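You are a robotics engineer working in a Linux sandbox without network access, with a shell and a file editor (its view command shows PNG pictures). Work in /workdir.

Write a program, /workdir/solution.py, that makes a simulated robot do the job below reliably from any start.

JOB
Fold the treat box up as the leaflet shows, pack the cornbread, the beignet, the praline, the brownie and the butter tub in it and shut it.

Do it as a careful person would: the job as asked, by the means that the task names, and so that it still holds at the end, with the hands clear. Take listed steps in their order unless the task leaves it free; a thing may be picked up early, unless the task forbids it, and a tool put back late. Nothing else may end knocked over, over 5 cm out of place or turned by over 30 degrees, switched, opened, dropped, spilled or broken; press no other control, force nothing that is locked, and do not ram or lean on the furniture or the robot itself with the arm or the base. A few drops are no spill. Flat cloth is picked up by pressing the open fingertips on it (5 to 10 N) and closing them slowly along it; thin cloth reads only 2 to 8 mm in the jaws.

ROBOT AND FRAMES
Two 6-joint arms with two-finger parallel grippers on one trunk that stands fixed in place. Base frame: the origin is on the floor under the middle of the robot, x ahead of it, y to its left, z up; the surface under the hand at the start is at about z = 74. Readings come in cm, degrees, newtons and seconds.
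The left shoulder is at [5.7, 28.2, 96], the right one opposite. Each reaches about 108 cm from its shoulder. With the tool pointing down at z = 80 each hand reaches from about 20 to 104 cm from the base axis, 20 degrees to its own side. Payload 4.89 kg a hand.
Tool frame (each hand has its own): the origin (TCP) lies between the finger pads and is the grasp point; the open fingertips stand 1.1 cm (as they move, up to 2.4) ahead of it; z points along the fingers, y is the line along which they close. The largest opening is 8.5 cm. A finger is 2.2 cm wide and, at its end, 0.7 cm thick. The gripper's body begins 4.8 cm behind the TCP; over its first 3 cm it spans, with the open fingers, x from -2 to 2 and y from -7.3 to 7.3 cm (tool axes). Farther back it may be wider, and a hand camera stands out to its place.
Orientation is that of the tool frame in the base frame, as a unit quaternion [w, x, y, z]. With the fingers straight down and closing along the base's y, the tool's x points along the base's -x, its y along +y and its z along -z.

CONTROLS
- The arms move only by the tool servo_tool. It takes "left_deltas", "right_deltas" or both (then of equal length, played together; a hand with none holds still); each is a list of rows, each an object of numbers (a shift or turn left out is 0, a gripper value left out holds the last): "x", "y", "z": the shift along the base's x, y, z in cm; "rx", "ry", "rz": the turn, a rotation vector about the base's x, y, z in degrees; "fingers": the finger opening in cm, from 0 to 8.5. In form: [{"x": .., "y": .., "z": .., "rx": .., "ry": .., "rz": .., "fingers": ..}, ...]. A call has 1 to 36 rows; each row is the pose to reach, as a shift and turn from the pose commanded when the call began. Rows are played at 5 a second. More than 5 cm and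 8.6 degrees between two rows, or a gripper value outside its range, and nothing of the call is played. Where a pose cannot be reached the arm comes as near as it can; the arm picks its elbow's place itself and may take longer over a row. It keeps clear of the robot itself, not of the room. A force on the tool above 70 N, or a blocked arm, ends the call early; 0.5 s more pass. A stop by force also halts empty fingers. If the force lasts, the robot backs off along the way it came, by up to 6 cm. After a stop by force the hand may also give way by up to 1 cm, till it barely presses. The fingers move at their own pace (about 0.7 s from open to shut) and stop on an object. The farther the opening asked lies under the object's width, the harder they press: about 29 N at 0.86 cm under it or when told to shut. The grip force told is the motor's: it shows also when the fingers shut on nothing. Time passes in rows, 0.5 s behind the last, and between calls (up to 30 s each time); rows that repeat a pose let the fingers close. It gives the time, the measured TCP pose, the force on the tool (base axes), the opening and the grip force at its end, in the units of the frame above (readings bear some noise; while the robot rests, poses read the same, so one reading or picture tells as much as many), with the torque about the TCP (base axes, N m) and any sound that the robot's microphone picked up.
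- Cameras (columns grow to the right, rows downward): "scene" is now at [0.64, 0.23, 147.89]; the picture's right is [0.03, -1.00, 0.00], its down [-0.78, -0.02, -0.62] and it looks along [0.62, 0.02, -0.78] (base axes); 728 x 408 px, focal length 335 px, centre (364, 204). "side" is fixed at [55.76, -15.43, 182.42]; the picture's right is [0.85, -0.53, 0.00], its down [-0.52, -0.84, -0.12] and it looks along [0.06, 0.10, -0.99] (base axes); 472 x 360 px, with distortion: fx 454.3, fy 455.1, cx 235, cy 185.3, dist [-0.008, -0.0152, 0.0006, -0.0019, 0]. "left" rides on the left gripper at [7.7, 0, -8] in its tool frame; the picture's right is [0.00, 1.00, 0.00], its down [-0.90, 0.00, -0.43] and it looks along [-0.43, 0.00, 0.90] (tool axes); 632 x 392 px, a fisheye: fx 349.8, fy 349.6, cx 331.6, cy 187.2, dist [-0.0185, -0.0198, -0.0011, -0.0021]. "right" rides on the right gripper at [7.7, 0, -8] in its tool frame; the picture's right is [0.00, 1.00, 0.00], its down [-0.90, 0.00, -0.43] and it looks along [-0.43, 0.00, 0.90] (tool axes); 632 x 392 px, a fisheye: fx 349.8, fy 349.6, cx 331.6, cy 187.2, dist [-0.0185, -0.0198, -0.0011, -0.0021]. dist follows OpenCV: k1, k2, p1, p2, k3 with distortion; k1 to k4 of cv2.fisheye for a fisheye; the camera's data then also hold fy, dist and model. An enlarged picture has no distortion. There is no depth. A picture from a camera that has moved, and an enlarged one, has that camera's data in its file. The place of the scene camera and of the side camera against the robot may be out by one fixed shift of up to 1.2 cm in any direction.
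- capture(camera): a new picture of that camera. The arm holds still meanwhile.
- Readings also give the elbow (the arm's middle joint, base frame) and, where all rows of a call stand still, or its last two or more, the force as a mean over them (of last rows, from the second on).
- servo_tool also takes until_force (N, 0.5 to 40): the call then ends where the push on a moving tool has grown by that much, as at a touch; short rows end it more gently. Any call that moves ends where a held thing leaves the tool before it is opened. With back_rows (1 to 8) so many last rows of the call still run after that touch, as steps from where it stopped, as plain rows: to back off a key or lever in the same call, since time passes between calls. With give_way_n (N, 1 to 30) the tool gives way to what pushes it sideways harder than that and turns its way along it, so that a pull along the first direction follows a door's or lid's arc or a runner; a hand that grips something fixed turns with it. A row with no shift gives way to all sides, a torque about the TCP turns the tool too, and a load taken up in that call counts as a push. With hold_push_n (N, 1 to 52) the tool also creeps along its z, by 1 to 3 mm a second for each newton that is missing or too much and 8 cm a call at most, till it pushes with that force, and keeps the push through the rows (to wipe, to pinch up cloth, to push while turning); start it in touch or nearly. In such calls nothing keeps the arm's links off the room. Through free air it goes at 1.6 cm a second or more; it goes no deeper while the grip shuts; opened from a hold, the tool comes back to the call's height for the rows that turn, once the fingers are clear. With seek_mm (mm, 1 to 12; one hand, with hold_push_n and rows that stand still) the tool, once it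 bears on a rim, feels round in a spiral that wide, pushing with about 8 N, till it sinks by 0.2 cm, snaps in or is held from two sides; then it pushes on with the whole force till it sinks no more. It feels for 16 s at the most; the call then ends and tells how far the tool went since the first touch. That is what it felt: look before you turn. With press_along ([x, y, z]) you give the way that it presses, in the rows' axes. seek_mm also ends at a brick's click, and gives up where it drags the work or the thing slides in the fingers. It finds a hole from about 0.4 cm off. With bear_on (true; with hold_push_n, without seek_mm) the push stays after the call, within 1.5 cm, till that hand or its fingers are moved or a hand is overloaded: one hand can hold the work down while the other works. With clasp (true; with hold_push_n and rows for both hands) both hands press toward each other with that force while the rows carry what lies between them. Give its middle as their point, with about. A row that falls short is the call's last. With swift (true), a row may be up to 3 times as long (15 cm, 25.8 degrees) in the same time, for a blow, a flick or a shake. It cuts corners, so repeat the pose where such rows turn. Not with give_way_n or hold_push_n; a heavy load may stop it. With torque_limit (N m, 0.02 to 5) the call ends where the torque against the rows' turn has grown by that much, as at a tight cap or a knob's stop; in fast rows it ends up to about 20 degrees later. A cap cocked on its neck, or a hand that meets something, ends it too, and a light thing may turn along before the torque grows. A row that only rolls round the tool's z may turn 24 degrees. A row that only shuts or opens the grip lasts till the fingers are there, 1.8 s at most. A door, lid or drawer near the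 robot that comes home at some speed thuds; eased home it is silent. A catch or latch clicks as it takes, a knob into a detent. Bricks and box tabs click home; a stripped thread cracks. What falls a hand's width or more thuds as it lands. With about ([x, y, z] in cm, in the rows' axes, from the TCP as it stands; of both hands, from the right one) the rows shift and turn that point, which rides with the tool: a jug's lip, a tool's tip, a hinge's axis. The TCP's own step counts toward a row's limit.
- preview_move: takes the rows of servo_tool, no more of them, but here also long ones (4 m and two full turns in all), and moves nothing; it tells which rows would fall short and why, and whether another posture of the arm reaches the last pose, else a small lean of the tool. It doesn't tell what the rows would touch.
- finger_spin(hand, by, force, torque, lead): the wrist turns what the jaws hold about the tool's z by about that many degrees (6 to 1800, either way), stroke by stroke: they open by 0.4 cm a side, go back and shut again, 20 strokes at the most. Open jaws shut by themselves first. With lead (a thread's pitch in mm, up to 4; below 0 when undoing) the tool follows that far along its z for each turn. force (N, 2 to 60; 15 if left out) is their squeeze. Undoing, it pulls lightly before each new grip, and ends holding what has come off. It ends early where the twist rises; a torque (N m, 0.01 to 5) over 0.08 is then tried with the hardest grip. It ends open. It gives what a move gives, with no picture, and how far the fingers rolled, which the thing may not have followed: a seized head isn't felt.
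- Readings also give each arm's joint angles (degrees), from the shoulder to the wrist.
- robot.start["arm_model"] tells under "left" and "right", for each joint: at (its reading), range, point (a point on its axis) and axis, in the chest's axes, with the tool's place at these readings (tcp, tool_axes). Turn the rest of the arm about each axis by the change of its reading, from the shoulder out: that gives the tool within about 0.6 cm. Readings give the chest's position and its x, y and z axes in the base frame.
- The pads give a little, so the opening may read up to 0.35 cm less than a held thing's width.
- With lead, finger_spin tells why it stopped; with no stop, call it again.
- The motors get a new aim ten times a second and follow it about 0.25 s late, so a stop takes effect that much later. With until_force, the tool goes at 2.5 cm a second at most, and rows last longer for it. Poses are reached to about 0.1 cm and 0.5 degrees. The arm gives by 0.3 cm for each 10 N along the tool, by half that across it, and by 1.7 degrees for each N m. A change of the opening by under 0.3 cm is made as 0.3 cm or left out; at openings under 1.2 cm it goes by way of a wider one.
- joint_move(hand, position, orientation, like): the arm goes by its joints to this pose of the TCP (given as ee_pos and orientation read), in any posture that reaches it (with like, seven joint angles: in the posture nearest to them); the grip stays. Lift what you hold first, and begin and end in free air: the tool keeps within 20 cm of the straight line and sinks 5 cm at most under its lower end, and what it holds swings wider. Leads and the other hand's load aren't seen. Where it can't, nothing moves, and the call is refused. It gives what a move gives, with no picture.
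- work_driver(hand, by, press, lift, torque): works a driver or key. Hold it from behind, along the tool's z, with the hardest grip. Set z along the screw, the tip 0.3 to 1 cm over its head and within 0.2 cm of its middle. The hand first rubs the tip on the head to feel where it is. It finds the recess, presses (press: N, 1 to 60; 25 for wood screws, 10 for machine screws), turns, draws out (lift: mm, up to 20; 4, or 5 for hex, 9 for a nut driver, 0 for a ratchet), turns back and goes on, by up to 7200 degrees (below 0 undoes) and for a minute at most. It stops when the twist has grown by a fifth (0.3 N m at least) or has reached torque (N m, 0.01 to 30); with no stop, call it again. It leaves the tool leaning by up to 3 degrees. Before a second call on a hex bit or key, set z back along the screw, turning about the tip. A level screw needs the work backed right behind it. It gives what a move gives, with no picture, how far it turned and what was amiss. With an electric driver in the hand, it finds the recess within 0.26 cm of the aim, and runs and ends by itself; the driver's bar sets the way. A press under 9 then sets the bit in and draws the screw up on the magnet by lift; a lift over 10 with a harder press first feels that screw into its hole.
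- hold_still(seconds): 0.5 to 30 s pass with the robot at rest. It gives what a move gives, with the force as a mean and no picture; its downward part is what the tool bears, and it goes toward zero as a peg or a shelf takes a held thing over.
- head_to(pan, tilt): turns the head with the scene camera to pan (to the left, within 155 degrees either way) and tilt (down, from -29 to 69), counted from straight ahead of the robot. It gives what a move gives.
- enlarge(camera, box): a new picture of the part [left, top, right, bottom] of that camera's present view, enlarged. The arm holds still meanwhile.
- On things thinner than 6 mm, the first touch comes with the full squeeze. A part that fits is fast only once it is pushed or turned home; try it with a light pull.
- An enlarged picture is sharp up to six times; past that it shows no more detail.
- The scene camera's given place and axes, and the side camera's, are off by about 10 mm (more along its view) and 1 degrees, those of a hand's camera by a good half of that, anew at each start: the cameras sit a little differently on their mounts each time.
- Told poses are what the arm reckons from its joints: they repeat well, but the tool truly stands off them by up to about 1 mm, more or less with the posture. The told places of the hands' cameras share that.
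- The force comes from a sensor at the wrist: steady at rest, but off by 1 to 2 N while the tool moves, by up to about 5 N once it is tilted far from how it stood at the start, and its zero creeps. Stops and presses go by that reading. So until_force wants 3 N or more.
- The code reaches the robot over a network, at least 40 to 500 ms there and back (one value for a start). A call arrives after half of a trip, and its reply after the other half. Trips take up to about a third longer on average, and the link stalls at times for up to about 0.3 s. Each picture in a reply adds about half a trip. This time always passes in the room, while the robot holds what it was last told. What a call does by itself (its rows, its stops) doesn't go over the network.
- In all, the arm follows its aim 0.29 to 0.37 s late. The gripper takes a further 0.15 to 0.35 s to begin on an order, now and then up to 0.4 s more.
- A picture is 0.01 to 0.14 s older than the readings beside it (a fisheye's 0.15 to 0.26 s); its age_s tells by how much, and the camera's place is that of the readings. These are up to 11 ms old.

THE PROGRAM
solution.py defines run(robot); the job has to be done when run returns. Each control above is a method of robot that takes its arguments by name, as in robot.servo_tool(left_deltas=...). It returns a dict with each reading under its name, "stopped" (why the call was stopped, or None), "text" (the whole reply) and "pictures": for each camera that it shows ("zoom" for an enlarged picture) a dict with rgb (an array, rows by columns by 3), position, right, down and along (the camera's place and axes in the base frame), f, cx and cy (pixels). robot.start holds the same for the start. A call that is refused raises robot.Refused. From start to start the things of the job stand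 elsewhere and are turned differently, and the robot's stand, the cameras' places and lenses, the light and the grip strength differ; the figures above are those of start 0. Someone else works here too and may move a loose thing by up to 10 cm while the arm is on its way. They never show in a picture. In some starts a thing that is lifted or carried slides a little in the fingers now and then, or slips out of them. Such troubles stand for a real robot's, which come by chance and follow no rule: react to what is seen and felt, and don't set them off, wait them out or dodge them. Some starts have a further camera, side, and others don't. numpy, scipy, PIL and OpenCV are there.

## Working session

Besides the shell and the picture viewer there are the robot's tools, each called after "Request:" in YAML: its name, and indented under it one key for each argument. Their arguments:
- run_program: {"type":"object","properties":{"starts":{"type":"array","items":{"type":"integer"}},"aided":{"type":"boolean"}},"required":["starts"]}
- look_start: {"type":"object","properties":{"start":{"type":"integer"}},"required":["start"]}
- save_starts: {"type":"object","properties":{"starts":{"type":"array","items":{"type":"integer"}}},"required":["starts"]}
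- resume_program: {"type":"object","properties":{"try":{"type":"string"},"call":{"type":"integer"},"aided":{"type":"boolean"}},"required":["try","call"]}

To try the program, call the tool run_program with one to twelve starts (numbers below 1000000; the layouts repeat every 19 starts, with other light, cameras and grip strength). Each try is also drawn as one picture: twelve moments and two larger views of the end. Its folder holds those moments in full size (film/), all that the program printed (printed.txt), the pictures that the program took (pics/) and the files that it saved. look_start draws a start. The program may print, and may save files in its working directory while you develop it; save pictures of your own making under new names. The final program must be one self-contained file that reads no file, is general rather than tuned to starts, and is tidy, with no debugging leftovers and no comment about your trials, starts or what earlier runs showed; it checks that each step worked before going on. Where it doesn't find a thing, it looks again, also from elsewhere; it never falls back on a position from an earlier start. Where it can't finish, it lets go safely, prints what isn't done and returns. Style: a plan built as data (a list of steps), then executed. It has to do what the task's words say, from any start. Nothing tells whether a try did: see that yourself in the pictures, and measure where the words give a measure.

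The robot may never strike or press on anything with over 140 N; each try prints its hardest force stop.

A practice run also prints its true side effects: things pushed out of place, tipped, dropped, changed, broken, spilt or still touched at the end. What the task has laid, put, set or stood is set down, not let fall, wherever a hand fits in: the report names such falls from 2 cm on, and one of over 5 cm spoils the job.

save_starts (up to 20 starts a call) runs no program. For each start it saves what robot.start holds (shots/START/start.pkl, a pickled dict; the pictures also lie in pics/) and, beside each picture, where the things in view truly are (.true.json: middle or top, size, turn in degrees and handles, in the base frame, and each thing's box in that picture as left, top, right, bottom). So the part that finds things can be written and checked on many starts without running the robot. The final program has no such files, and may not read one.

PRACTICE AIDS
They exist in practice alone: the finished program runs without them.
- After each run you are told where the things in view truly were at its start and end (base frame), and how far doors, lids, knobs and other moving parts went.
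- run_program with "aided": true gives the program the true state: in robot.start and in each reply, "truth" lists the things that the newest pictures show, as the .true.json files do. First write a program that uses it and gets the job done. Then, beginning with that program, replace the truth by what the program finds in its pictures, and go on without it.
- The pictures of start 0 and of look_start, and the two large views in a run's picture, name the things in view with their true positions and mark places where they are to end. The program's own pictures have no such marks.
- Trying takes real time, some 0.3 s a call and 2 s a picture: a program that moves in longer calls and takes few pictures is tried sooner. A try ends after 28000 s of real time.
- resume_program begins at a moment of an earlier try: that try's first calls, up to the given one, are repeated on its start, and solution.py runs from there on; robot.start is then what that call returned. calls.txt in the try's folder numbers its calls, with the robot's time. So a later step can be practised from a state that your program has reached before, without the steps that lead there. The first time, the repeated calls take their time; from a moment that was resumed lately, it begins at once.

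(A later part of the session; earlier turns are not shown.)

View /tmp/a.png

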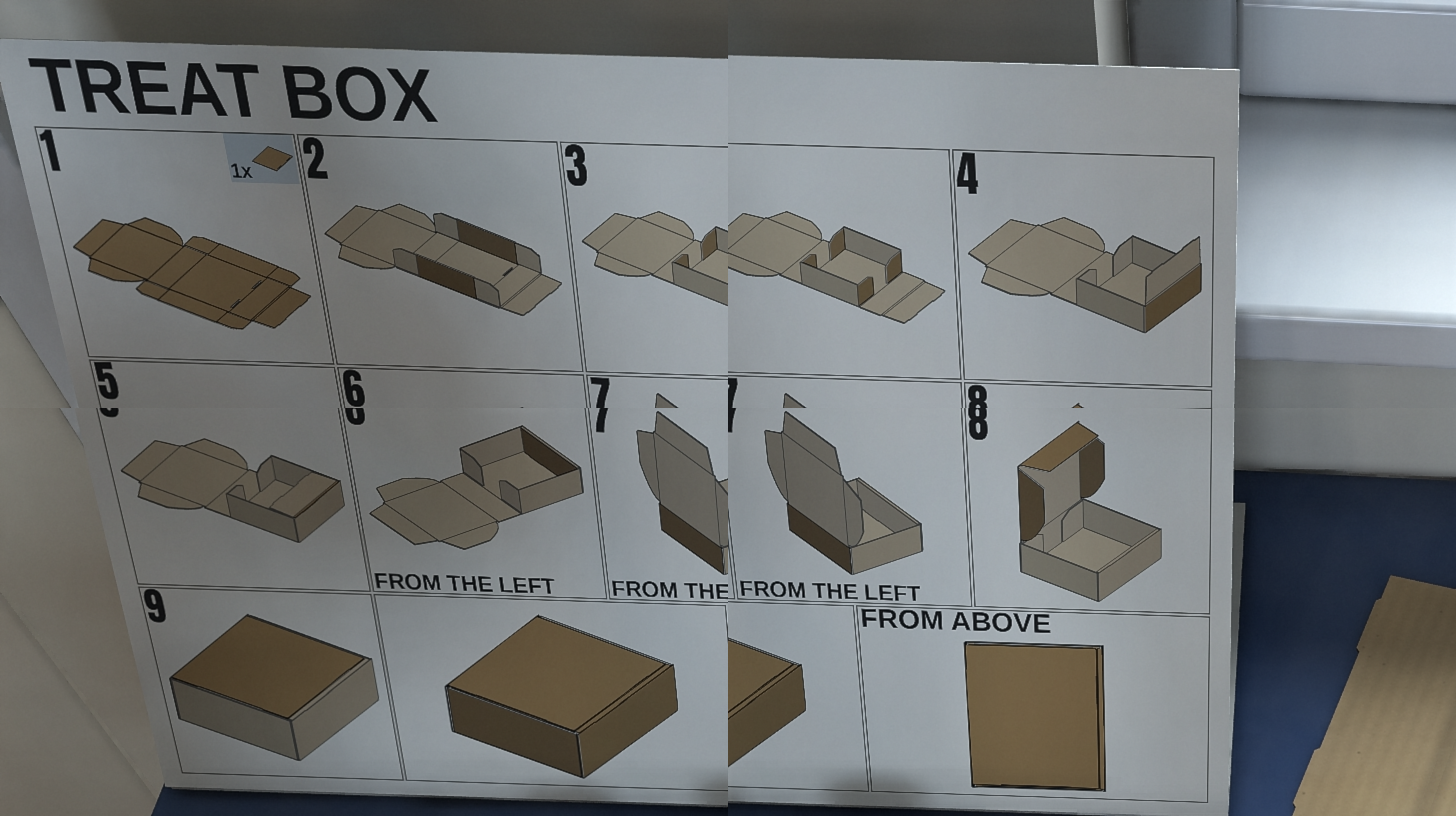

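View /tmp/b.png

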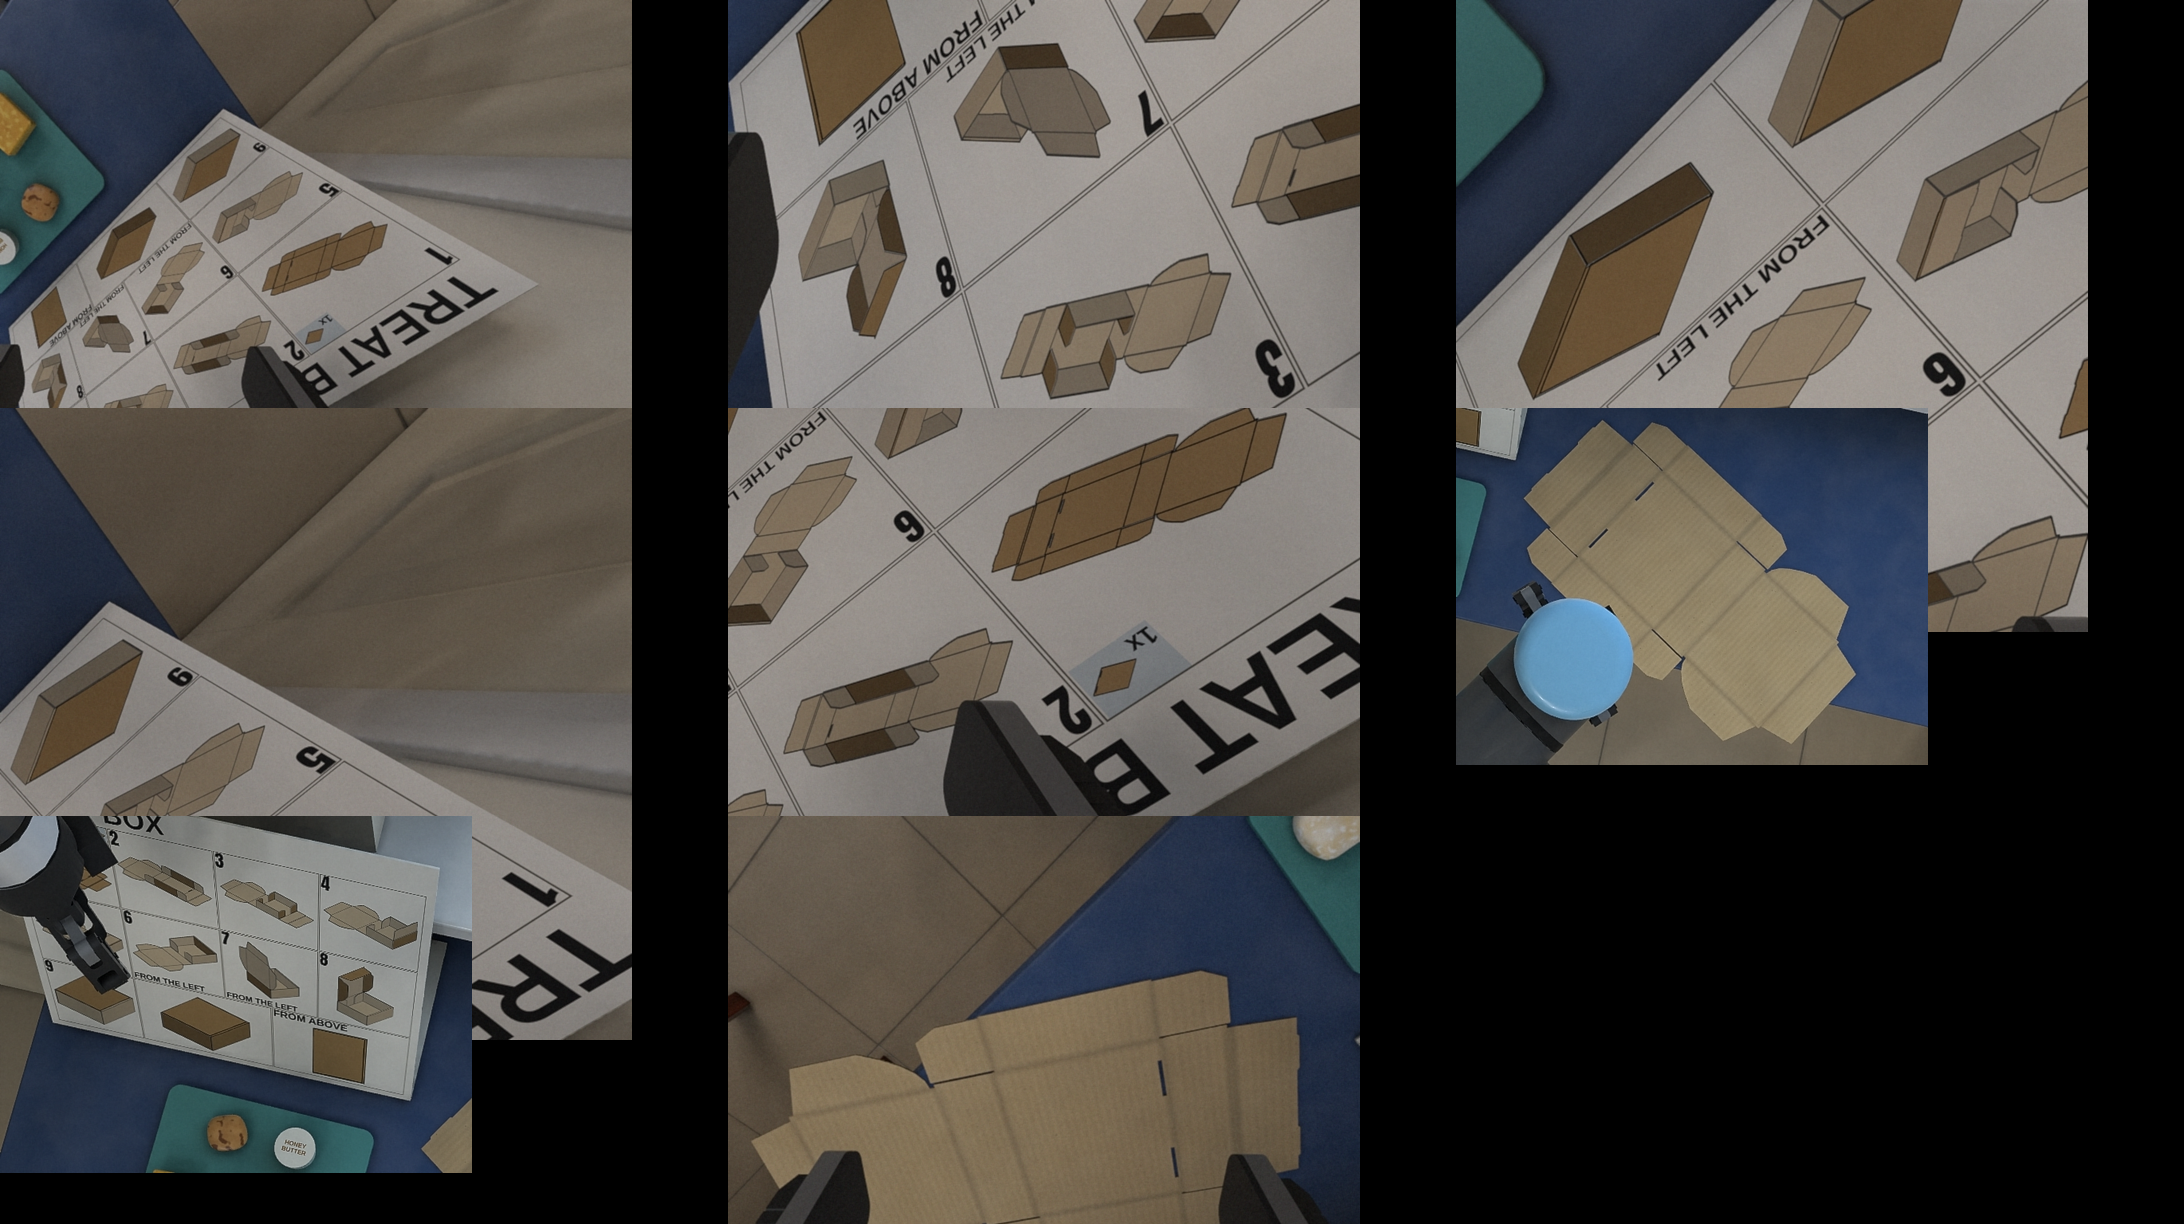

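```bash
cd /workdir; mkdir -p dev; cat > dev/geo.py <<'EOF'
import json,pickle,numpy as np,collections
acc=collections.defaultdict(list)
for i in range(19):
    s=pickle.load(open(f'shots/{i}/start.pkl','rb'))
    th={}
    for c in s['pictures']:
        for t in json.load(open(f'shots/{i}/pics/000_{c}.true.json'))['things']: th[t['name']]=t
    b=th['treat box']; a=np.radians(b['yaw']+180)
    R=np.array([[np.cos(a),-np.sin(a)],[np.sin(a),np.cos(a)]])
    for k,t in th.items():
        if k.startswith('treat box '):
            for f in ['centre','pivot','top']:
                if f in t: acc[k,f].append(R.T@(np.array(t[f][:2])-b['centre'][:2]))
            for h in t.get('handles',[]): acc[k,'handle'].append(R.T@(np.array(h[:2])-b['centre'][:2]))
            if 'axis' in t: acc[k,'axis'].append(R.T@np.array(t['axis'][:2]))
            if 'shut_open' in t: acc[k,'so'].append(t['shut_open'])
for k in sorted(acc): print(k,np.mean(acc[k],0).round(2),np.std(acc[k],0).round(2),len(acc[k]))
EOF
python3 dev/geo.py
cat > solution.py <<'EOF'
import time
def run(robot):
    t=time.time()
    r=robot.servo_tool(right_deltas=[{"z":1}])
    print(time.time()-t, r["text"], type(r), type(r["pictures"]), list(r["pictures"]), r.keys())
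    t=time.time()
    r=robot.servo_tool(right_deltas=[{"z":1}],left_deltas=[{"z":1}])
    print(time.time()-t, list(r["pictures"]), len(r.get("truth",[])))
    t=time.time()
    r=robot.hold_still(seconds=10)
    print(time.time()-t, r["text"], list(r["pictures"]), len(r.get("truth",[])))
    r=robot.preview_move(right_deltas=[{"z":-10},{"x":100}])
    print(r)
    t=time.time()
    r=robot.capture(camera="scene")
    print(time.time()-t, r["text"], list(r["pictures"]), len(r.get("truth",[])))
    print([a for a in dir(robot) if not a.startswith('_')])
EOF
```

```text
('treat box back wall', 'axis') [-1. -0.] [0.   0.01] 12
('treat box back wall', 'centre') [ 1.000e-02 -1.017e+01] [0.08 0.04] 12
('treat box back wall', 'pivot') [ 0.01 -7.46] [0.07 0.03] 12
('treat box back wall', 'so') [90.  0.] [0. 0.] 12
('treat box front wall', 'axis') [ 1. -0.] [0.   0.01] 17
('treat box front wall', 'centre') [1.000e-02 1.019e+01] [0.07 0.04] 17
('treat box front wall', 'pivot') [0.01 7.47] [0.06 0.04] 17
('treat box front wall', 'so') [90.  0.] [0. 0.] 17
('treat box inner wall', 'axis') [ 1. -0.] [0. 0.] 9
('treat box inner wall', 'centre') [1.0e-02 1.6e+01] [0.07 0.03] 9
('treat box inner wall', 'handle') [ 0.04 17.88] [0.07 0.05] 9
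('treat box inner wall', 'pivot') [ 0.03 13.35] [0.05 0.04] 9
('treat box inner wall', 'so') [90.  0.] [0. 0.] 9
('treat box inside', 'top') [-0.01 -0.12] [0.04 0.03] 19
('treat box left back ear', 'axis') [-1. -0.] [0.   0.01] 14
('treat box left back ear', 'centre') [ 11.28 -10.09] [0.08 0.09] 14
('treat box left back ear', 'handle') [ 10.2  -12.32] [0.09 0.07] 14
('treat box left back ear', 'pivot') [11.36 -7.21] [0.07 0.07] 14
('treat box left back ear', 'so') [90.  0.] [0. 0.] 14
('treat box left front ear', 'axis') [ 1. -0.] [0.   0.01] 17
('treat box left front ear', 'centre') [11.28 10.15] [0.07 0.1 ] 17
('treat box left front ear', 'handle') [10.17 12.42] [0.09 0.07] 17
('treat box left front ear', 'pivot') [11.35  7.21] [0.05 0.09] 17
('treat box left front ear', 'so') [90.  0.] [0. 0.] 17
('treat box left lid wing', 'axis') [ 0. -1.] [0.01 0.  ] 10
('treat box left lid wing', 'centre') [ 10.4  -20.29] [0.11 0.08] 10
('treat box left lid wing', 'handle') [ 12.2  -21.61] [0.12 0.07] 10
('treat box left lid wing', 'pivot') [  8.29 -19.99] [0.12 0.07] 10
('treat box left lid wing', 'so') [90.  0.] [0. 0.] 10
('treat box left side', 'axis') [-0. -1.] [0.01 0.  ] 17
('treat box left side', 'centre') [11.3  0. ] [0.04 0.09] 17
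('treat box left side', 'pivot') [8.6  0.01] [0.03 0.06] 17
('treat box left side', 'so') [90.  0.] [0. 0.] 17
('treat box lid', 'axis') [-1.   -0.01] [0. 0.] 5
('treat box lid', 'centre') [  0.12 -19.94] [0.06 0.04] 5
('treat box lid', 'pivot') [  0.11 -12.85] [0.03 0.02] 5
('treat box lid', 'so') [90.  0.] [0. 0.] 5
('treat box lid flap', 'axis') [-1.   -0.01] [0. 0.] 2
('treat box lid flap', 'centre') [  0.12 -29.38] [0.1  0.03] 2
('treat box lid flap', 'handle') [  0.11 -30.95] [0.12 0.04] 2
('treat box lid flap', 'pivot') [  0.07 -27.07] [0.07 0.  ] 2
('treat box lid flap', 'so') [90.  0.] [0. 0.] 2
('treat box right back ear', 'axis') [-1. -0.] [0.   0.01] 2
('treat box right back ear', 'centre') [-11.26 -10.08] [0.09 0.07] 2
('treat box right back ear', 'handle') [-10.87 -12.34] [0.11 0.05] 2
('treat box right back ear', 'pivot') [-11.34  -7.23] [0.12 0.03] 2
('treat box right back ear', 'so') [90.  0.] [0. 0.] 2
('treat box right front ear', 'axis') [ 1. -0.] [0.   0.01] 7
('treat box right front ear', 'centre') [-11.28  10.21] [0.05 0.05] 7
('treat box right front ear', 'handle') [-10.83  12.43] [0.06 0.04] 7
('treat box right front ear', 'pivot') [-11.34   7.26] [0.05 0.07] 7
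('treat box right front ear', 'so') [90.  0.] [0. 0.] 7
('treat box right lid wing', 'axis') [-0.01  1.  ] [0. 0.] 1
('treat box right lid wing', 'centre') [-10.16 -20.44] [0. 0.] 1
('treat box right lid wing', 'handle') [-12.   -21.76] [0. 0.] 1
('treat box right lid wing', 'pivot') [ -8.13 -20.09] [0. 0.] 1
('treat box right lid wing', 'so') [90.  0.] [0. 0.] 1
('treat box right side', 'axis') [0. 1.] [0.01 0.  ] 5
('treat box right side', 'centre') [-11.32   0.02] [0.03 0.07] 5
('treat box right side', 'pivot') [-8.61  0.  ] [0.05 0.05] 5
('treat box right side', 'so') [90.  0.] [0. 0.] 5
('treat box wall top', 'axis') [ 1. -0.] [0.   0.01] 14
('treat box wall top', 'centre') [ 0.02 13.11] [0.09 0.04] 14
('treat box wall top', 'pivot') [ 0.03 12.87] [0.07 0.05] 14
('treat box wall top', 'so') [90.  0.] [0. 0.] 14
```

Request:
run_program:
  starts: [9]
  aided: true

```text
start 9: the program ran to its end; ended at 13 s after 5 calls; force stops 0; side effects: none; picture: runs/004_start9/film.png
truly, at the start (base frame, cm): treat box middle [50.1, -17.3, 74.1], turned 165.0 degrees; cornbread middle [32.6, 32.5, 75.9], turned -87.0 degrees; treat box inside top [50.0, -17.4, 74.2], turned 165.0 degrees; beignet middle [32.5, 16.5, 76.0], turned -88.0 degrees; praline middle [40.8, 28.4, 75.7], turned -71.0 degrees; brownie middle [32.6, 24.5, 75.8], turned -97.0 degrees; butter tub middle [40.7, 20.4, 75.9], turned -91.0 degrees; door lever middle [72.2, 71.1, 102.1], turned to -0.0 degrees (shut 0.0, open 40.0); treat box front wall middle [52.8, -7.5, 74.1], turned to -0.0 degrees (shut 90.0, open 0.0); treat box wall top middle [53.6, -4.7, 74.1], turned to -0.0 degrees (shut 90.0, open 0.0); treat box inner wall middle [54.3, -1.9, 74.1], turned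 to -0.0 degrees (shut 90.0, open 0.0); treat box left front ear middle [63.6, -10.6, 74.1], turned to -0.0 degrees (shut 90.0, open 0.0); treat box left side middle [61.0, -20.4, 74.1], turned to -0.0 degrees (shut 90.0, open 0.0); treat box right front ear middle [41.9, -4.5, 74.1], turned to -0.0 degrees (shut 90.0, open 0.0); treat box right side middle [39.2, -14.3, 74.1], turned to -0.0 degrees (shut 90.0, open 0.0); treat box back wall middle [47.4, -27.1, 74.1], turned to -0.0 degrees (shut 90.0, open 0.0)
truly, at the end (base frame, cm): treat box middle [50.1, -17.3, 74.1], turned 165.0 degrees; cornbread middle [32.6, 32.5, 75.9], turned -87.0 degrees; treat box inside top [50.0, -17.4, 74.2], turned 165.0 degrees; beignet middle [32.5, 16.5, 76.0], turned -88.0 degrees; praline middle [40.8, 28.4, 75.7], turned -71.0 degrees; brownie middle [32.6, 24.5, 75.8], turned -97.0 degrees; butter tub middle [40.7, 20.4, 75.9], turned -91.0 degrees; door lever middle [72.2, 71.1, 102.1], turned to -0.0 degrees (shut 0.0, open 40.0); treat box front wall middle [52.8, -7.5, 74.1], turned to -0.0 degrees (shut 90.0, open 0.0); treat box wall top middle [53.6, -4.7, 74.1], turned to -0.0 degrees (shut 90.0, open 0.0); treat box inner wall middle [54.3, -1.9, 74.1], turned to -0.0 degrees (shut 90.0, open 0.0); treat box left front ear middle [63.6, -10.6, 74.1], turned to -0.0 degrees (shut 90.0, open 0.0); treat box left side middle [61.0, -20.4, 74.1], turned to -0.0 degrees (shut 90.0, open 0.0); treat box right front ear middle [41.9, -4.5, 74.1], turned to -0.0 degrees (shut 90.0, open 0.0); treat box right side middle [39.2, -14.3, 74.1], turned to -0.0 degrees (shut 90.0, open 0.0); treat box back wall middle [47.4, -27.1, 74.1], turned to -0.0 degrees (shut 90.0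, open 0.0)
truly, parts that move: door lever turns from 0 (shut) to 40 (open) degrees: -0 at the start, -0 to -0 on the way, -0 at the end; treat box front wall turns from 90 (shut) to 0 (open) degrees: -0 at the start, -0 to -0 on the way, -0 at the end; treat box wall top turns from 90 (shut) to 0 (open) degrees: -0 at the start, -0 to -0 on the way, -0 at the end; treat box inner wall turns from 90 (shut) to 0 (open) degrees: -0 at the start, -0 to -0 on the way, -0 at the end; treat box left front ear turns from 90 (shut) to 0 (open) degrees: -0 at the start, -0 to -0 on the way, -0 at the end; treat box left side turns from 90 (shut) to 0 (open) degrees: -0 at the start, -0 to -0 on the way, -0 at the end; treat box right front ear turns from 90 (shut) to 0 (open) degrees: -0 at the start, -0 to -0 on the way, -0 at the end; treat box right side turns from 90 (shut) to 0 (open) degrees: -0 at the start, -0 to -0 on the way, -0 at the end
 [4.6, 4.6, 2.3], 'yaw': -87.0, 'tilt': 0, 'foot_top_z': [74.8, 77.1]}, {'name': 'treat box inside', 'top': [50.0, -17.4, 74.2], 'size': [14.6, 11.6], 'yaw': 165.0}, {'name': 'beignet', 'centre': [32.5, 16.5, 76.0], 'size': [4.7, 4.5, 2.4], 'yaw': -88.0, 'tilt': 0, 'foot_top_z': [74.8, 77.2]}, {'name': 'praline', 'centre': [40.8, 28.4, 75.7], 'size': [4.3, 4.1, 1.8], 'yaw': -71.0, 'tilt': 0, 'foot_top_z': [74.8, 76.6]}, {'name': 'brownie', 'centre': [32.6, 24.5, 75.8], 'size': [4.2, 4.2, 2.1], 'yaw': -97.0, 'tilt': 0, 'foot_top_z': [74.8, 76.9]}, {'name': 'butter tub', 'centre': [40.7, 20.4, 75.9], 'size': [4.5, 4.5, 2.3], 'yaw': -91.0, 'tilt': 0, 'foot_top_z': [74.8, 77.1]}, {'name': 'door lever', 'centre': [72.2, 71.1, 102.1], 'handles': [[64.4, 74.2, 102.2]], 'moves': 'turns', 'axis': [-1.0, 0.0, 0.0], 'pivot': [70.2, 67.2, 102.0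], 'now': -0.0, 'shut_open': [0.0, 40.0]}, {'name': 'treat box front wall', 'centre': [52.8, -7.5, 74.1], 'moves': 'turns', 'axis': [0.96, -0.27, 0.0], 'pivot': [52.1, -10.1, 74.1], 'now': -0.0, 'shut_open': [90.0, 0.0]}, {'name': 'treat box wall top', 'centre': [53.6, -4.7, 74.1], 'moves': 'turns', 'axis': [0.96, -0.27, 0.0], 'pivot': [53.5, -4.9, 74.1], 'now': -0.0, 'shut_open': [90.0, 0.0]}, {'name': 'treat box inner wall', 'centre': [54.3, -1.9, 74.1], 'handles': [[54.8, -0.1, 74.1]], 'moves': 'turns', 'axis': [0.96, -0.27, 0.0], 'pivot': [53.6, -4.5, 74.1], 'now': -0.0, 'shut_open': [90.0, 0.0]}, {'name': 'treat box left front ear', 'centre': [63.6, -10.6, 74.1], 'handles': [[63.2, -8.1, 74.1]], 'moves': 'turns', 'axis': [0.96, -0.27, 0.0], 'pivot': [62.9, -13.4, 74.1], 'now': -0.0, 'shut_open': [90.0, 0.0]}, {'name': 'treat box left side', 'centre': [61.0, -20.4, 74.1], 'moves': 'turns', 'axis': [-0.27, -0.96, 0.0], 'pivot': [58.4, -19.6, 74.1], 'now': -0.0, 'shut_open': [90.0, 0.0]}, {'name': 'treat box right front ear', 'centre': [41.9, -4.5, 74.1], 'handles': [[42.9, -2.5, 74.1]], 'moves': 'turns', 'axis': [0.96, -0.27, 0.0], 'pivot': [41.1, -7.3, 74.1], 'now': -0.0, 'shut_open': [90.0, 0.0]}, {'name': 'treat box right side', 'centre': [39.2, -14.3, 74.1], 'moves': 'turns', 'axis': [0.27, 0.96, 0.0], 'pivot': [41.8, -15.0, 74.1], 'now': -0.0, 'shut_open': [90.0, 0.0]}, {'name': 'treat box back wall', 'centre': [47.4, -27.1, 74.1], 'moves': 'turns', 'axis': [-0.96, 0.27, 0.0], 'pivot': [48.1, -24.5, 74.1], 'now': -0.0, 'shut_open': [90.0, 0.0]}], 'pictures': {}}
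0.8450284004211426 taken ['scene'] 16
['Refused', 'start']
```

```bash
cd /workdir; cat runs/004*/printed.txt | cut -c1-700; ls runs/004*/pics
```

```text
1.1156997680664062 t: 1.5
left_ee_pos: [57.92, 55.46, 100.87]
left_orientation: [0.0, 0.0, 1.0, 0.0]
left_wrist_force: [0.1, 0.3, -0.1]
left_wrist_torque: [-0.04, 0.01, 0.0]
left_grip_width: 8.52
left_finger_force: 0.0
left_joint angles: [-29.0, 6.8, 0.0, 102.8, 109.5, 90.0, -29.0]
left_elbow: [10.69, 43.8, 138.18]
right_ee_pos: [55.21, -9.92, 102.56]
right_orientation: [0.0, 0.0, 1.0, 0.0]
right_wrist_force: [-0.3, 0.5, -0.4]
right_wrist_torque: [-0.08, -0.06, 0.01]
right_grip_width: 8.52
right_finger_force: 0.2
right_joint angles: [19.9, 12.9, 0.0, 93.0, 105.9, 90.0, 19.9]
right_elbow: [14.7, -38.1, 137.39]
right joints allow a turn about the tool's z of: [150.0, -190.0]
chest position: [-0.01, 0.01, 96.01]
chest axes: [[1.0, 0.0, 0.0], [0.0, 1.0, 0.0], [0.0, 0.0, 1.0]]
head pan, tilt: [3.7, 58.8] <class 'dict'> <class 'dict'> [] dict_keys(['stopped', 'text', 't', 'left_ee_pos', 'left_orientation', 'left_wrist_force', 'left_wrist_torque', 'left_grip_width', 'left_finger_force', 'left_joint angles', 'left_elbow', 'right_ee_pos', 'right_orientation', 'right_wrist_force', 'right_wrist_torque', 'right_grip_width', 'right_finger_force', 'right_joint angles', 'right_elbow', "right joints allow a turn about the tool's z of", 'chest position', 'chest axes', 'head pan, tilt', 'truth', 'pictures'])
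0.6654775142669678 [] 16
6.225907802581787 t: 12.9
left_ee_pos: [57.95, 55.47, 101.88]
left_orientation: [0.0, 0.0, 1.0, 0.0]
left_wrist_force: [-0.3, 0.0, -0.3]
left_mean force: [-0.07, 0.04, -0.42]
left_wrist_torque: [0.01, 0.0, 0.0]
left_grip_width: 8.52
left_finger_force: 0.0
left_joint angles: [-29.0, 6.3, 0.0, 101.7, 108.0, 90.0, -29.0]
left_elbow: [10.41, 43.7, 138.19]
right_ee_pos: [55.2, -9.91, 103.61]
right_orientation: [0.0, 0.0, 1.0, 0.0]
right_wrist_force: [0.2, 0.2, -0.3]
right_mean force: [0.01, 0.11, -0.58]
right_wrist_torque: [-0.03, 0.02, 0.0]
right_grip_width: 8.52
right_finger_force: 0.1
right_joint angles: [19.9, 12.5, 0.0, 91.8, 104.4, 90.0, 19.9]
right_elbow: [14.38, -38.21, 137.49]
chest position: [-0.01, 0.01, 96.01]
chest axes: [[1.0, 0.0, 0.0], [0.0, 1.0, 0.0], [0.0, 0.0, 1.0]]
head pan, tilt: [3.7, 58.8] [] 16
{'stopped': None, 'text': 'right hand would fall short: row 2 (row 2: joint 3 at its end (1 is at the shoulder); short by 66.6 cm and 0.0 degrees; no clear posture reaches the last pose from here)', 'right hand would fall short': 'row 2 (row 2: joint 3 at its end (1 is at the shoulder); short by 66.6 cm and 0.0 degrees; no clear posture reaches the last pose from here)', 'truth': [{'name': 'treat box', 'centre': [50.1, -17.3, 74.1], 'size': [17.2, 14.9, 0.2], 'yaw': 165.0, 'tilt': 0, 'foot_top_z': [74.0, 74.2]}, {'name': 'cornbread', 'centre': [32.6, 32.5, 75.9], 'size': [4.6, 4.6, 2.3], 'yaw': -87.0, 'tilt': 0, 'foot_top_z': [74.8, 77.1]}, {'name': 'treat box inside', 'top': [50.0, -17.4, 7
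0.8450284004211426 taken ['scene'] 16
['Refused', 'start']
000_left.json
000_left.png
000_right.json
000_right.png
000_scene.json
000_scene.png
000_side.json
000_side.png
006_scene.json
006_scene.png
```

```bash
cd /workdir; cat > dev/lib0.py <<'EOF'
import json, time
import numpy as np, cv2
from scipy.spatial.transform import Rotation as Rot, Slerp
np.set_printoptions(precision=2, suppress=True, linewidth=200)
HANDS=("left","right")
def unit(v):
    v=np.asarray(v,float); return v/np.linalg.norm(v)
def rot(axis,deg): return Rot.from_rotvec(unit(axis)*np.radians(deg)).as_matrix()
X,Y,Z=np.eye(3)
DOWN=np.diag([-1.,1.,-1.])
def tip_len(w): return np.sqrt(5.715**2-(w/2-0.49)**2)-3.25
class Bot:
    def __init__(s,robot):
        s.r=robot; s.last=robot.start; s.cmd={}; s.w={}; s.n=0
        for h in HANDS:
            s.cmd[h]=s.pose(h); s.w[h]=float(np.clip(s.last[h+"_grip_width"],0,8.5))
        s.o=np.zeros(3); s.B=np.eye(3); s.seen={}
        s.note(s.last)
    def note(s,r):
        for t in r.get("truth",[]): s.seen[t["name"]]=t
    def pose(s,h):
        q=s.last[h+"_orientation"]
        return np.array(s.last[h+"_ee_pos"],float), Rot.from_quat([q[1],q[2],q[3],q[0]]).as_matrix()
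    def force(s,h): return s.B.T@np.array(s.last.get(h+"_mean force",s.last[h+"_wrist_force"]))
    def frame_truth(s):
        b=s.seen["treat box"]; s.o=np.array([b["centre"][0],b["centre"][1],74.0]); s.B=rot(Z,b["yaw"]+180)
    def T(s,p,R,w=0.0,off=(0,0,0)):
        "tip point p (box frame), orientation R (box frame), opening w"
        R=s.B@R
        return (s.o+s.B@np.array(p,float)-R@(np.array(off,float)+[0,0,tip_len(w)]),R,w)
    def tip(s,h,off=(0,0,0)):
        p,R=s.pose(h); w=s.last[h+"_grip_width"]
        return s.B.T@(p+R@(np.array(off,float)+[0,0,tip_len(w)])-s.o)
    def go(s,left=None,right=None,step=4.0,turn=8.0,hold=0,quiet=False,**kw):
        paths={h:(p if isinstance(p,list) else [p]) for h,p in (("left",left),("right",right)) if p is not None}
        n=max(len(p) for p in paths.values())
        prev={h:(*s.cmd[h],s.w[h]) for h in paths}; rows={h:[] for h in paths}
        for i in range(n):
            k=1; nxt={h:p[min(i,len(p)-1)] for h,p in paths.items()}
            for h in paths:
                a,b=prev[h],nxt[h]
                k=max(k,int(np.ceil(np.linalg.norm(b[0]-a[0])/step-1e-6)),int(np.ceil(np.degrees(Rot.from_matrix(b[1]@a[1].T).magnitude())/turn-1e-6)))
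            for h in paths:
                a,b=prev[h],nxt[h]; rv=Rot.from_matrix(b[1]@a[1].T).as_rotvec()
                for j in range(1,k+1):
                    f=j/k; rows[h].append((a[0]+f*(b[0]-a[0]),Rot.from_rotvec(f*rv).as_matrix()@a[1],a[2]+f*(b[2]-a[2])))
            prev=nxt
        for h in paths: rows[h]+= [rows[h][-1]]*hold
        m=len(next(iter(rows.values())))
        for i in range(0,m,36):
            args={}
            for h in paths:
                p0,R0=s.cmd[h]; L=[]
                for p,R,w in rows[h][i:i+36]:
                    d=p-p0; rv=np.degrees(Rot.from_matrix(R@R0.T).as_rotvec())
                    L.append(dict(x=d[0],y=d[1],z=d[2],rx=rv[0],ry=rv[1],rz=rv[2],fingers=w))
                args[h+"_deltas"]=[{k:float(v) for k,v in r.items()} for r in L]
            r=s.r.servo_tool(**args,**kw); s.last=r; s.n+=1; s.note(r)
            for h in paths:
                p,R,w=rows[h][i:i+36][-1]; s.w[h]=w
                s.cmd[h]=(p,R)
                if r["stopped"] or "hold_push_n" in kw: s.cmd[h]=s.pose(h)
            extra=[l for l in r["text"].split("\n") if not any(k in l for k in ("_ee_pos","_orientation","_wrist_","_grip_w","_finger_f","_joint a","_elbow","chest ","head pan","joints allow","mean force")) and not l.startswith("t:")]
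            if not quiet or extra:
                print(f"#{s.n} t{r['t']}",*[f"{h[0]}:tip{s.tip(h)} F{s.force(h)} e{np.linalg.norm(s.pose(h)[0]-s.cmd[h][0]):.2f} w{r[h+'_grip_width']}" for h in paths],*extra)
            if r["stopped"]: break
        return r
    def still(s,t=0.5):
        s.last=s.r.hold_still(seconds=t); s.n+=1; s.note(s.last)
    def zoom(s,cam,p,rad):
        c=s.cams[cam] if hasattr(s,"cams") and cam in s.cams else None
        if c is None or cam in HANDS:
            r=s.r.capture(camera=cam); s.n+=1; c=r["pictures"][cam]
            if not hasattr(s,"cams"): s.cams={}
            s.cams[cam]=c
        d=s.o+s.B@np.array(p,float)-c["position"]; z=d@c["along"]
        u=c["cx"]+c["f"]*(d@c["right"])/z; v=c["cy"]+c["f"]*(d@c["down"])/z; k=rad*c["f"]/z
        H,W=c["rgb"].shape[:2]
        r=s.r.enlarge(camera=cam,box=[int(max(0,u-k*W/H)),int(max(0,v-k)),int(min(W,u+k*W/H)),int(min(H,v+k))]); s.n+=1; s.note(r)
        return r
    def angles(s,r=None):
        r=r or s.last
        out=[]
        for t in r.get("truth",[]):
            if t["name"]=="treat box": out.append(f"box{s.B.T@(np.array(t['centre'])-s.o)} yaw{t['yaw']} tilt{t['tilt']}")
            elif t["name"].startswith("treat box") and "now" in t: out.append("".join(w[0] for w in t["name"].split()[2:])+f"={t['now']:.0f}")
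        print("   ",*out)
EOF
cat > dev/mk.sh <<'EOF'
#!/bin/bash
cat "$@" > /workdir/solution.py
EOF
chmod +x dev/mk.sh
cat > dev/e1.py <<'EOF'
def run(robot):
    b=Bot(robot); b.frame_truth()
    b.zoom("side",(0,-6,0),27)
    b.go(right=b.T((0,-30,30),DOWN,0))
    b.zoom("side",(0,6,0),15)
    b.zoom("side",(0,-18,0),15)
    b.B=np.eye(3); b.o=np.array([0,0,74.])
    b.go(right=b.T((35,-12,25),rot(X,60)@DOWN,0))
    b.zoom("scene",(35,-18,27),9)
    b.go(right=b.T((35,-12,25),rot(X,60)@DOWN@rot(Z,90),0))
    b.zoom("scene",(35,-18,27),9)
    b.go(right=b.T((35,-12,25),rot(X,90)@DOWN@rot(Z,-60),0))
    b.zoom("scene",(35,-17,25),6)
    b.go(right=b.T((35,-12,25),rot(X,90)@DOWN@rot(Z,-60),8.5),hold=3)
    b.zoom("scene",(35,-18,25),9)
    b.go(right=b.T((35,-12,25),rot(X,90)@DOWN@rot(Z,30),8.5),hold=3)
    b.zoom("scene",(35,-18,25),9)
    b.go(right=b.T((35,-12,25),rot(X,90)@DOWN@rot(Z,-150),3),hold=3)
    b.zoom("scene",(35,-18,25),9)
    b.go(right=b.T((50,-17,15),DOWN,0))
    for w in (0,2,4,6,8.5):
        b.go(right=b.T((50,-17,1),DOWN,w),hold=2)
        b.go(right=b.T((50,-17,-1),DOWN,w),step=0.15,until_force=3)
        b.still(1); print(w,b.pose("right")[0],b.force("right"))
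        b.go(right=b.T((50,-17,1),DOWN,w),hold=2)
EOF
dev/mk.sh dev/lib0.py dev/e1.py
cat > dev/mont.py <<'EOF'
import sys,glob
from PIL import Image, ImageDraw
d=sorted(glob.glob('/workdir/runs/*'))[-1] if sys.argv[1]=='last' else glob.glob(f'/workdir/runs/{sys.argv[1]}*')[0]
pat=sys.argv[2]; cols=int(sys.argv[3]); 
fs=sorted(glob.glob(f'{d}/pics/*{pat}.png')); fs=[f for f in fs if '/000_' not in f]
if len(sys.argv)>4: fs=eval('fs['+sys.argv[4]+']')
sc=float(sys.argv[5]) if len(sys.argv)>5 else 1
ims=[Image.open(f) for f in fs]; ims=[i.resize((int(i.width*sc),int(i.height*sc)),Image.LANCZOS) for i in ims]
w=max(i.width for i in ims);h=max(i.height for i in ims)
W=Image.new('RGB',(w*cols,h*((len(ims)+cols-1)//cols)))
for j,im in enumerate(ims):
    ImageDraw.Draw(im).text((3,3),fs[j].split('/')[-1],fill=(255,255,0)); W.paste(im,((j%cols)*w,(j//cols)*h))
W.save('/tmp/a.png'); print(d,len(fs),W.size)
EOF
```

```text
(no output)
```

Request:
run_program:
  starts: [9]
  aided: true

```text
start 9: the program ran to its end; ended at 60 s after 39 calls; force stops 0; side effects: none; picture: runs/005_start9/film.png
truly, at the start (base frame, cm): treat box middle [50.1, -17.3, 74.1], turned 165.0 degrees; cornbread middle [32.6, 32.5, 75.9], turned -87.0 degrees; treat box inside top [50.0, -17.4, 74.2], turned 165.0 degrees; beignet middle [32.5, 16.5, 76.0], turned -88.0 degrees; praline middle [40.8, 28.4, 75.7], turned -71.0 degrees; brownie middle [32.6, 24.5, 75.8], turned -97.0 degrees; butter tub middle [40.7, 20.4, 75.9], turned -91.0 degrees; door lever middle [72.2, 71.1, 102.1], turned to -0.0 degrees (shut 0.0, open 40.0); treat box front wall middle [52.8, -7.5, 74.1], turned to -0.0 degrees (shut 90.0, open 0.0); treat box wall top middle [53.6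, -4.7, 74.1], turned to -0.0 degrees (shut 90.0, open 0.0); treat box inner wall middle [54.3, -1.9, 74.1], turned to -0.0 degrees (shut 90.0, open 0.0); treat box left front ear middle [63.6, -10.6, 74.1], turned to -0.0 degrees (shut 90.0, open 0.0); treat box left side middle [61.0, -20.4, 74.1], turned to -0.0 degrees (shut 90.0, open 0.0); treat box right front ear middle [41.9, -4.5, 74.1], turned to -0.0 degrees (shut 90.0, open 0.0); treat box right side middle [39.2, -14.3, 74.1], turned to -0.0 degrees (shut 90.0, open 0.0); treat box back wall middle [47.4, -27.1, 74.1], turned to -0.0 degrees (shut 90.0, open 0.0)
truly, at the end (base frame, cm): treat box middle [50.1, -17.3, 74.1], turned 165.0 degrees; cornbread middle [32.6, 32.5, 75.9], turned -87.0 degrees; treat box inside top [50.0, -17.4, 74.2], turned 165.0 degrees; beignet middle [32.5, 16.5, 76.0], turned -88.0 degrees; praline middle [40.8, 28.4, 75.7], turned -71.0 degrees; brownie middle [32.6, 24.5, 75.8], turned -97.0 degrees; butter tub middle [40.7, 20.4, 75.9], turned -91.0 degrees; door lever middle [72.2, 71.1, 102.1], turned to -0.0 degrees (shut 0.0, open 40.0); treat box right side middle [39.2, -14.3, 74.1], turned to -0.0 degrees (shut 90.0, open 0.0); treat box right back ear middle [36.5, -24.1, 74.1], turned to 0.0 degrees (shut 90.0, open 0.0); treat box right front ear middle [41.9, -4.5, 74.1], turned to -0.0 degrees (shut 90.0, open 0.0); treat box back wall middle [47.4, -27.1, 74.1], turned to -0.0 degrees (shut 90.0, open 0.0); treat box front wall middle [52.8, -7.5, 74.1], turned to -0.0 degrees (shut 90.0, open 0.0); treat box wall top middle [53.6, -4.7, 74.1], turned to -0.0 degrees (shut 90.0, open 0.0); treat box right lid wing middle [34.7, -34.2, 74.1], turned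 to 0.0 degrees (shut 90.0, open 0.0); treat box inner wall middle [54.3, -1.9, 74.1], turned to -0.0 degrees (shut 90.0, open 0.0)
truly, parts that move: door lever turns from 0 (shut) to 40 (open) degrees: -0 at the start, -0 to -0 on the way, -0 at the end; treat box front wall turns from 90 (shut) to 0 (open) degrees: -0 at the start, -0 to -0 on the way, -0 at the end; treat box wall top turns from 90 (shut) to 0 (open) degrees: -0 at the start, -0 to -0 on the way, -0 at the end; treat box inner wall turns from 90 (shut) to 0 (open) degrees: -0 at the start, -0 to -0 on the way, -0 at the end; treat box left front ear turns from 90 (shut) to 0 (open) degrees: -0 at the start, -0 to -0 on the way, -0 at the end; treat box left side turns from 90 (shut) to 0 (open) degrees: -0 at the start, -0 to -0 on the way, -0 at the end; treat box right front ear turns from 90 (shut) to 0 (open) degrees: -0 at the start, -0 to -0 on the way, -0 at the end; treat box right side turns from 90 (shut) to 0 (open) degrees: -0 at the start, -0 to -0 on the way, -0 at the end
9 t8.7 r:tip[ 35.   -12.01  25.02] F[0.5 0.2 1.5] e0.02 w0.0
#11 t13.2 r:tip[ 34.97 -12.02  24.99] F[0.4 1.5 3.1] e0.04 w0.0
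#13 t14.8 r:tip[ 34.96 -11.96  24.96] F[1.09 1.02 2.63] e0.06 w8.48
#15 t18.5 r:tip[ 35.02 -11.98  24.97] F[0.24 0.85 2.99] e0.04 w8.48
#17 t22.5 r:tip[ 35.01 -11.7   24.92] F[0.4 1.3 2.6] e0.53 w4.73 right hand out of reach, approached as far as the arm can: row 16 (row 16: joint 6 at its end (1 is at the shoulder); short by 0.1 cm and 5.0 degrees)
#19 t24.5 r:tip[ 38.29 -12.02  23.29] F[0.1 0.9 2.7] e14.15 w2.36 right hand out of reach, approached as far as the arm can: row 4 (row 4: the arm would meet the robot's body; short by 0.5 cm and 5.0 degrees)
#20 t26.0 r:tip[ 38.3  -11.99  23.29] F[0.2 0.9 2.6] e23.91 w0.0 right hand out of reach, approached as far as the arm can: row 1 (row 1: the arm would meet the robot's body; short by 3.5 cm and 0.0 degrees)
#21 t27.4 r:tip[ 38.28 -11.99  23.2 ] F[0.  0.9 2.6] e25.56 w0.0 right hand out of reach, approached as far as the arm can: row 4 (row 4: the arm would meet the robot's body; short by 0.4 cm and 0.0 degrees)
0 [ 37.57 -14.29  97.61] [0.01 0.94 2.58]
#23 t30.2 r:tip[ 38.22 -11.93  25.22] F[0.01 1.03 2.69] e25.61 w0.0
#24 t31.9 r:tip[ 38.23 -11.93  25.22] F[0.05 0.82 2.51] e25.61 w2.01
#25 t35.4 r:tip[ 38.25 -11.93  23.19] F[0.2 1.3 2.6] e25.57 w2.01
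2 [ 37.55 -14.23  97.61] [0.18 1.19 2.61]
#27 t38.2 r:tip[ 38.24 -11.94  25.23] F[0.39 1.07 2.34] e25.61 w2.01
#28 t39.4 r:tip[ 38.2  -12.09  25.01] F[0.33 0.86 2.76] e25.55 w4.0
#29 t42.9 r:tip[ 38.22 -12.1   23.24] F[0.3 1.  3.6] e25.74 w4.0
4 [ 37.56 -14.23  97.62] [0.29 1.05 3.52]
#31 t45.7 r:tip[ 38.16 -12.1   25.18] F[-0.22  1.34  2.19] e25.71 w4.0
#32 t47.0 r:tip[ 38.08 -12.45  24.88] F[0.01 1.22 2.81] e25.70 w6.0
#33 t50.5 r:tip[ 38.09 -12.45  23.3 ] F[0.  0.7 2.5] e26.06 w6.0 right hand out of reach, approached as far as the arm can: row 14 (row 14: the arm would meet the robot's body; short by 0.4 cm and 0.0 degrees)
6 [ 37.54 -14.23  97.61] [0.07 0.72 2.51]
#35 t53.2 r:tip[ 38.13 -12.46  25.32] F[-0.07  0.88  2.24] e26.06 w6.0
#36 t54.5 r:tip[ 37.88 -13.25  24.6 ] F[-0.07  0.93  2.79] e26.05 w8.48
#37 t57.4 r:tip[ 37.9  -13.25  23.43] F[-0.3  1.1  2.9] e26.77 w8.48 right hand out of reach, approached as far as the arm can: row 11 (row 11: the arm would meet the robot's body; short by 0.4 cm and 0.0 degrees)
8.5 [ 37.59 -14.25  97.61] [-0.27  1.17  2.92]
#39 t60.2 r:tip[ 37.84 -13.27  25.41] F[-0.17  1.23  1.97] e26.78 w8.48
```

```bash
cd /workdir; python3 dev/mont.py last zoom 2 3:9
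```

```text
/workdir/runs/005_start9 6 (1456, 1224)
```

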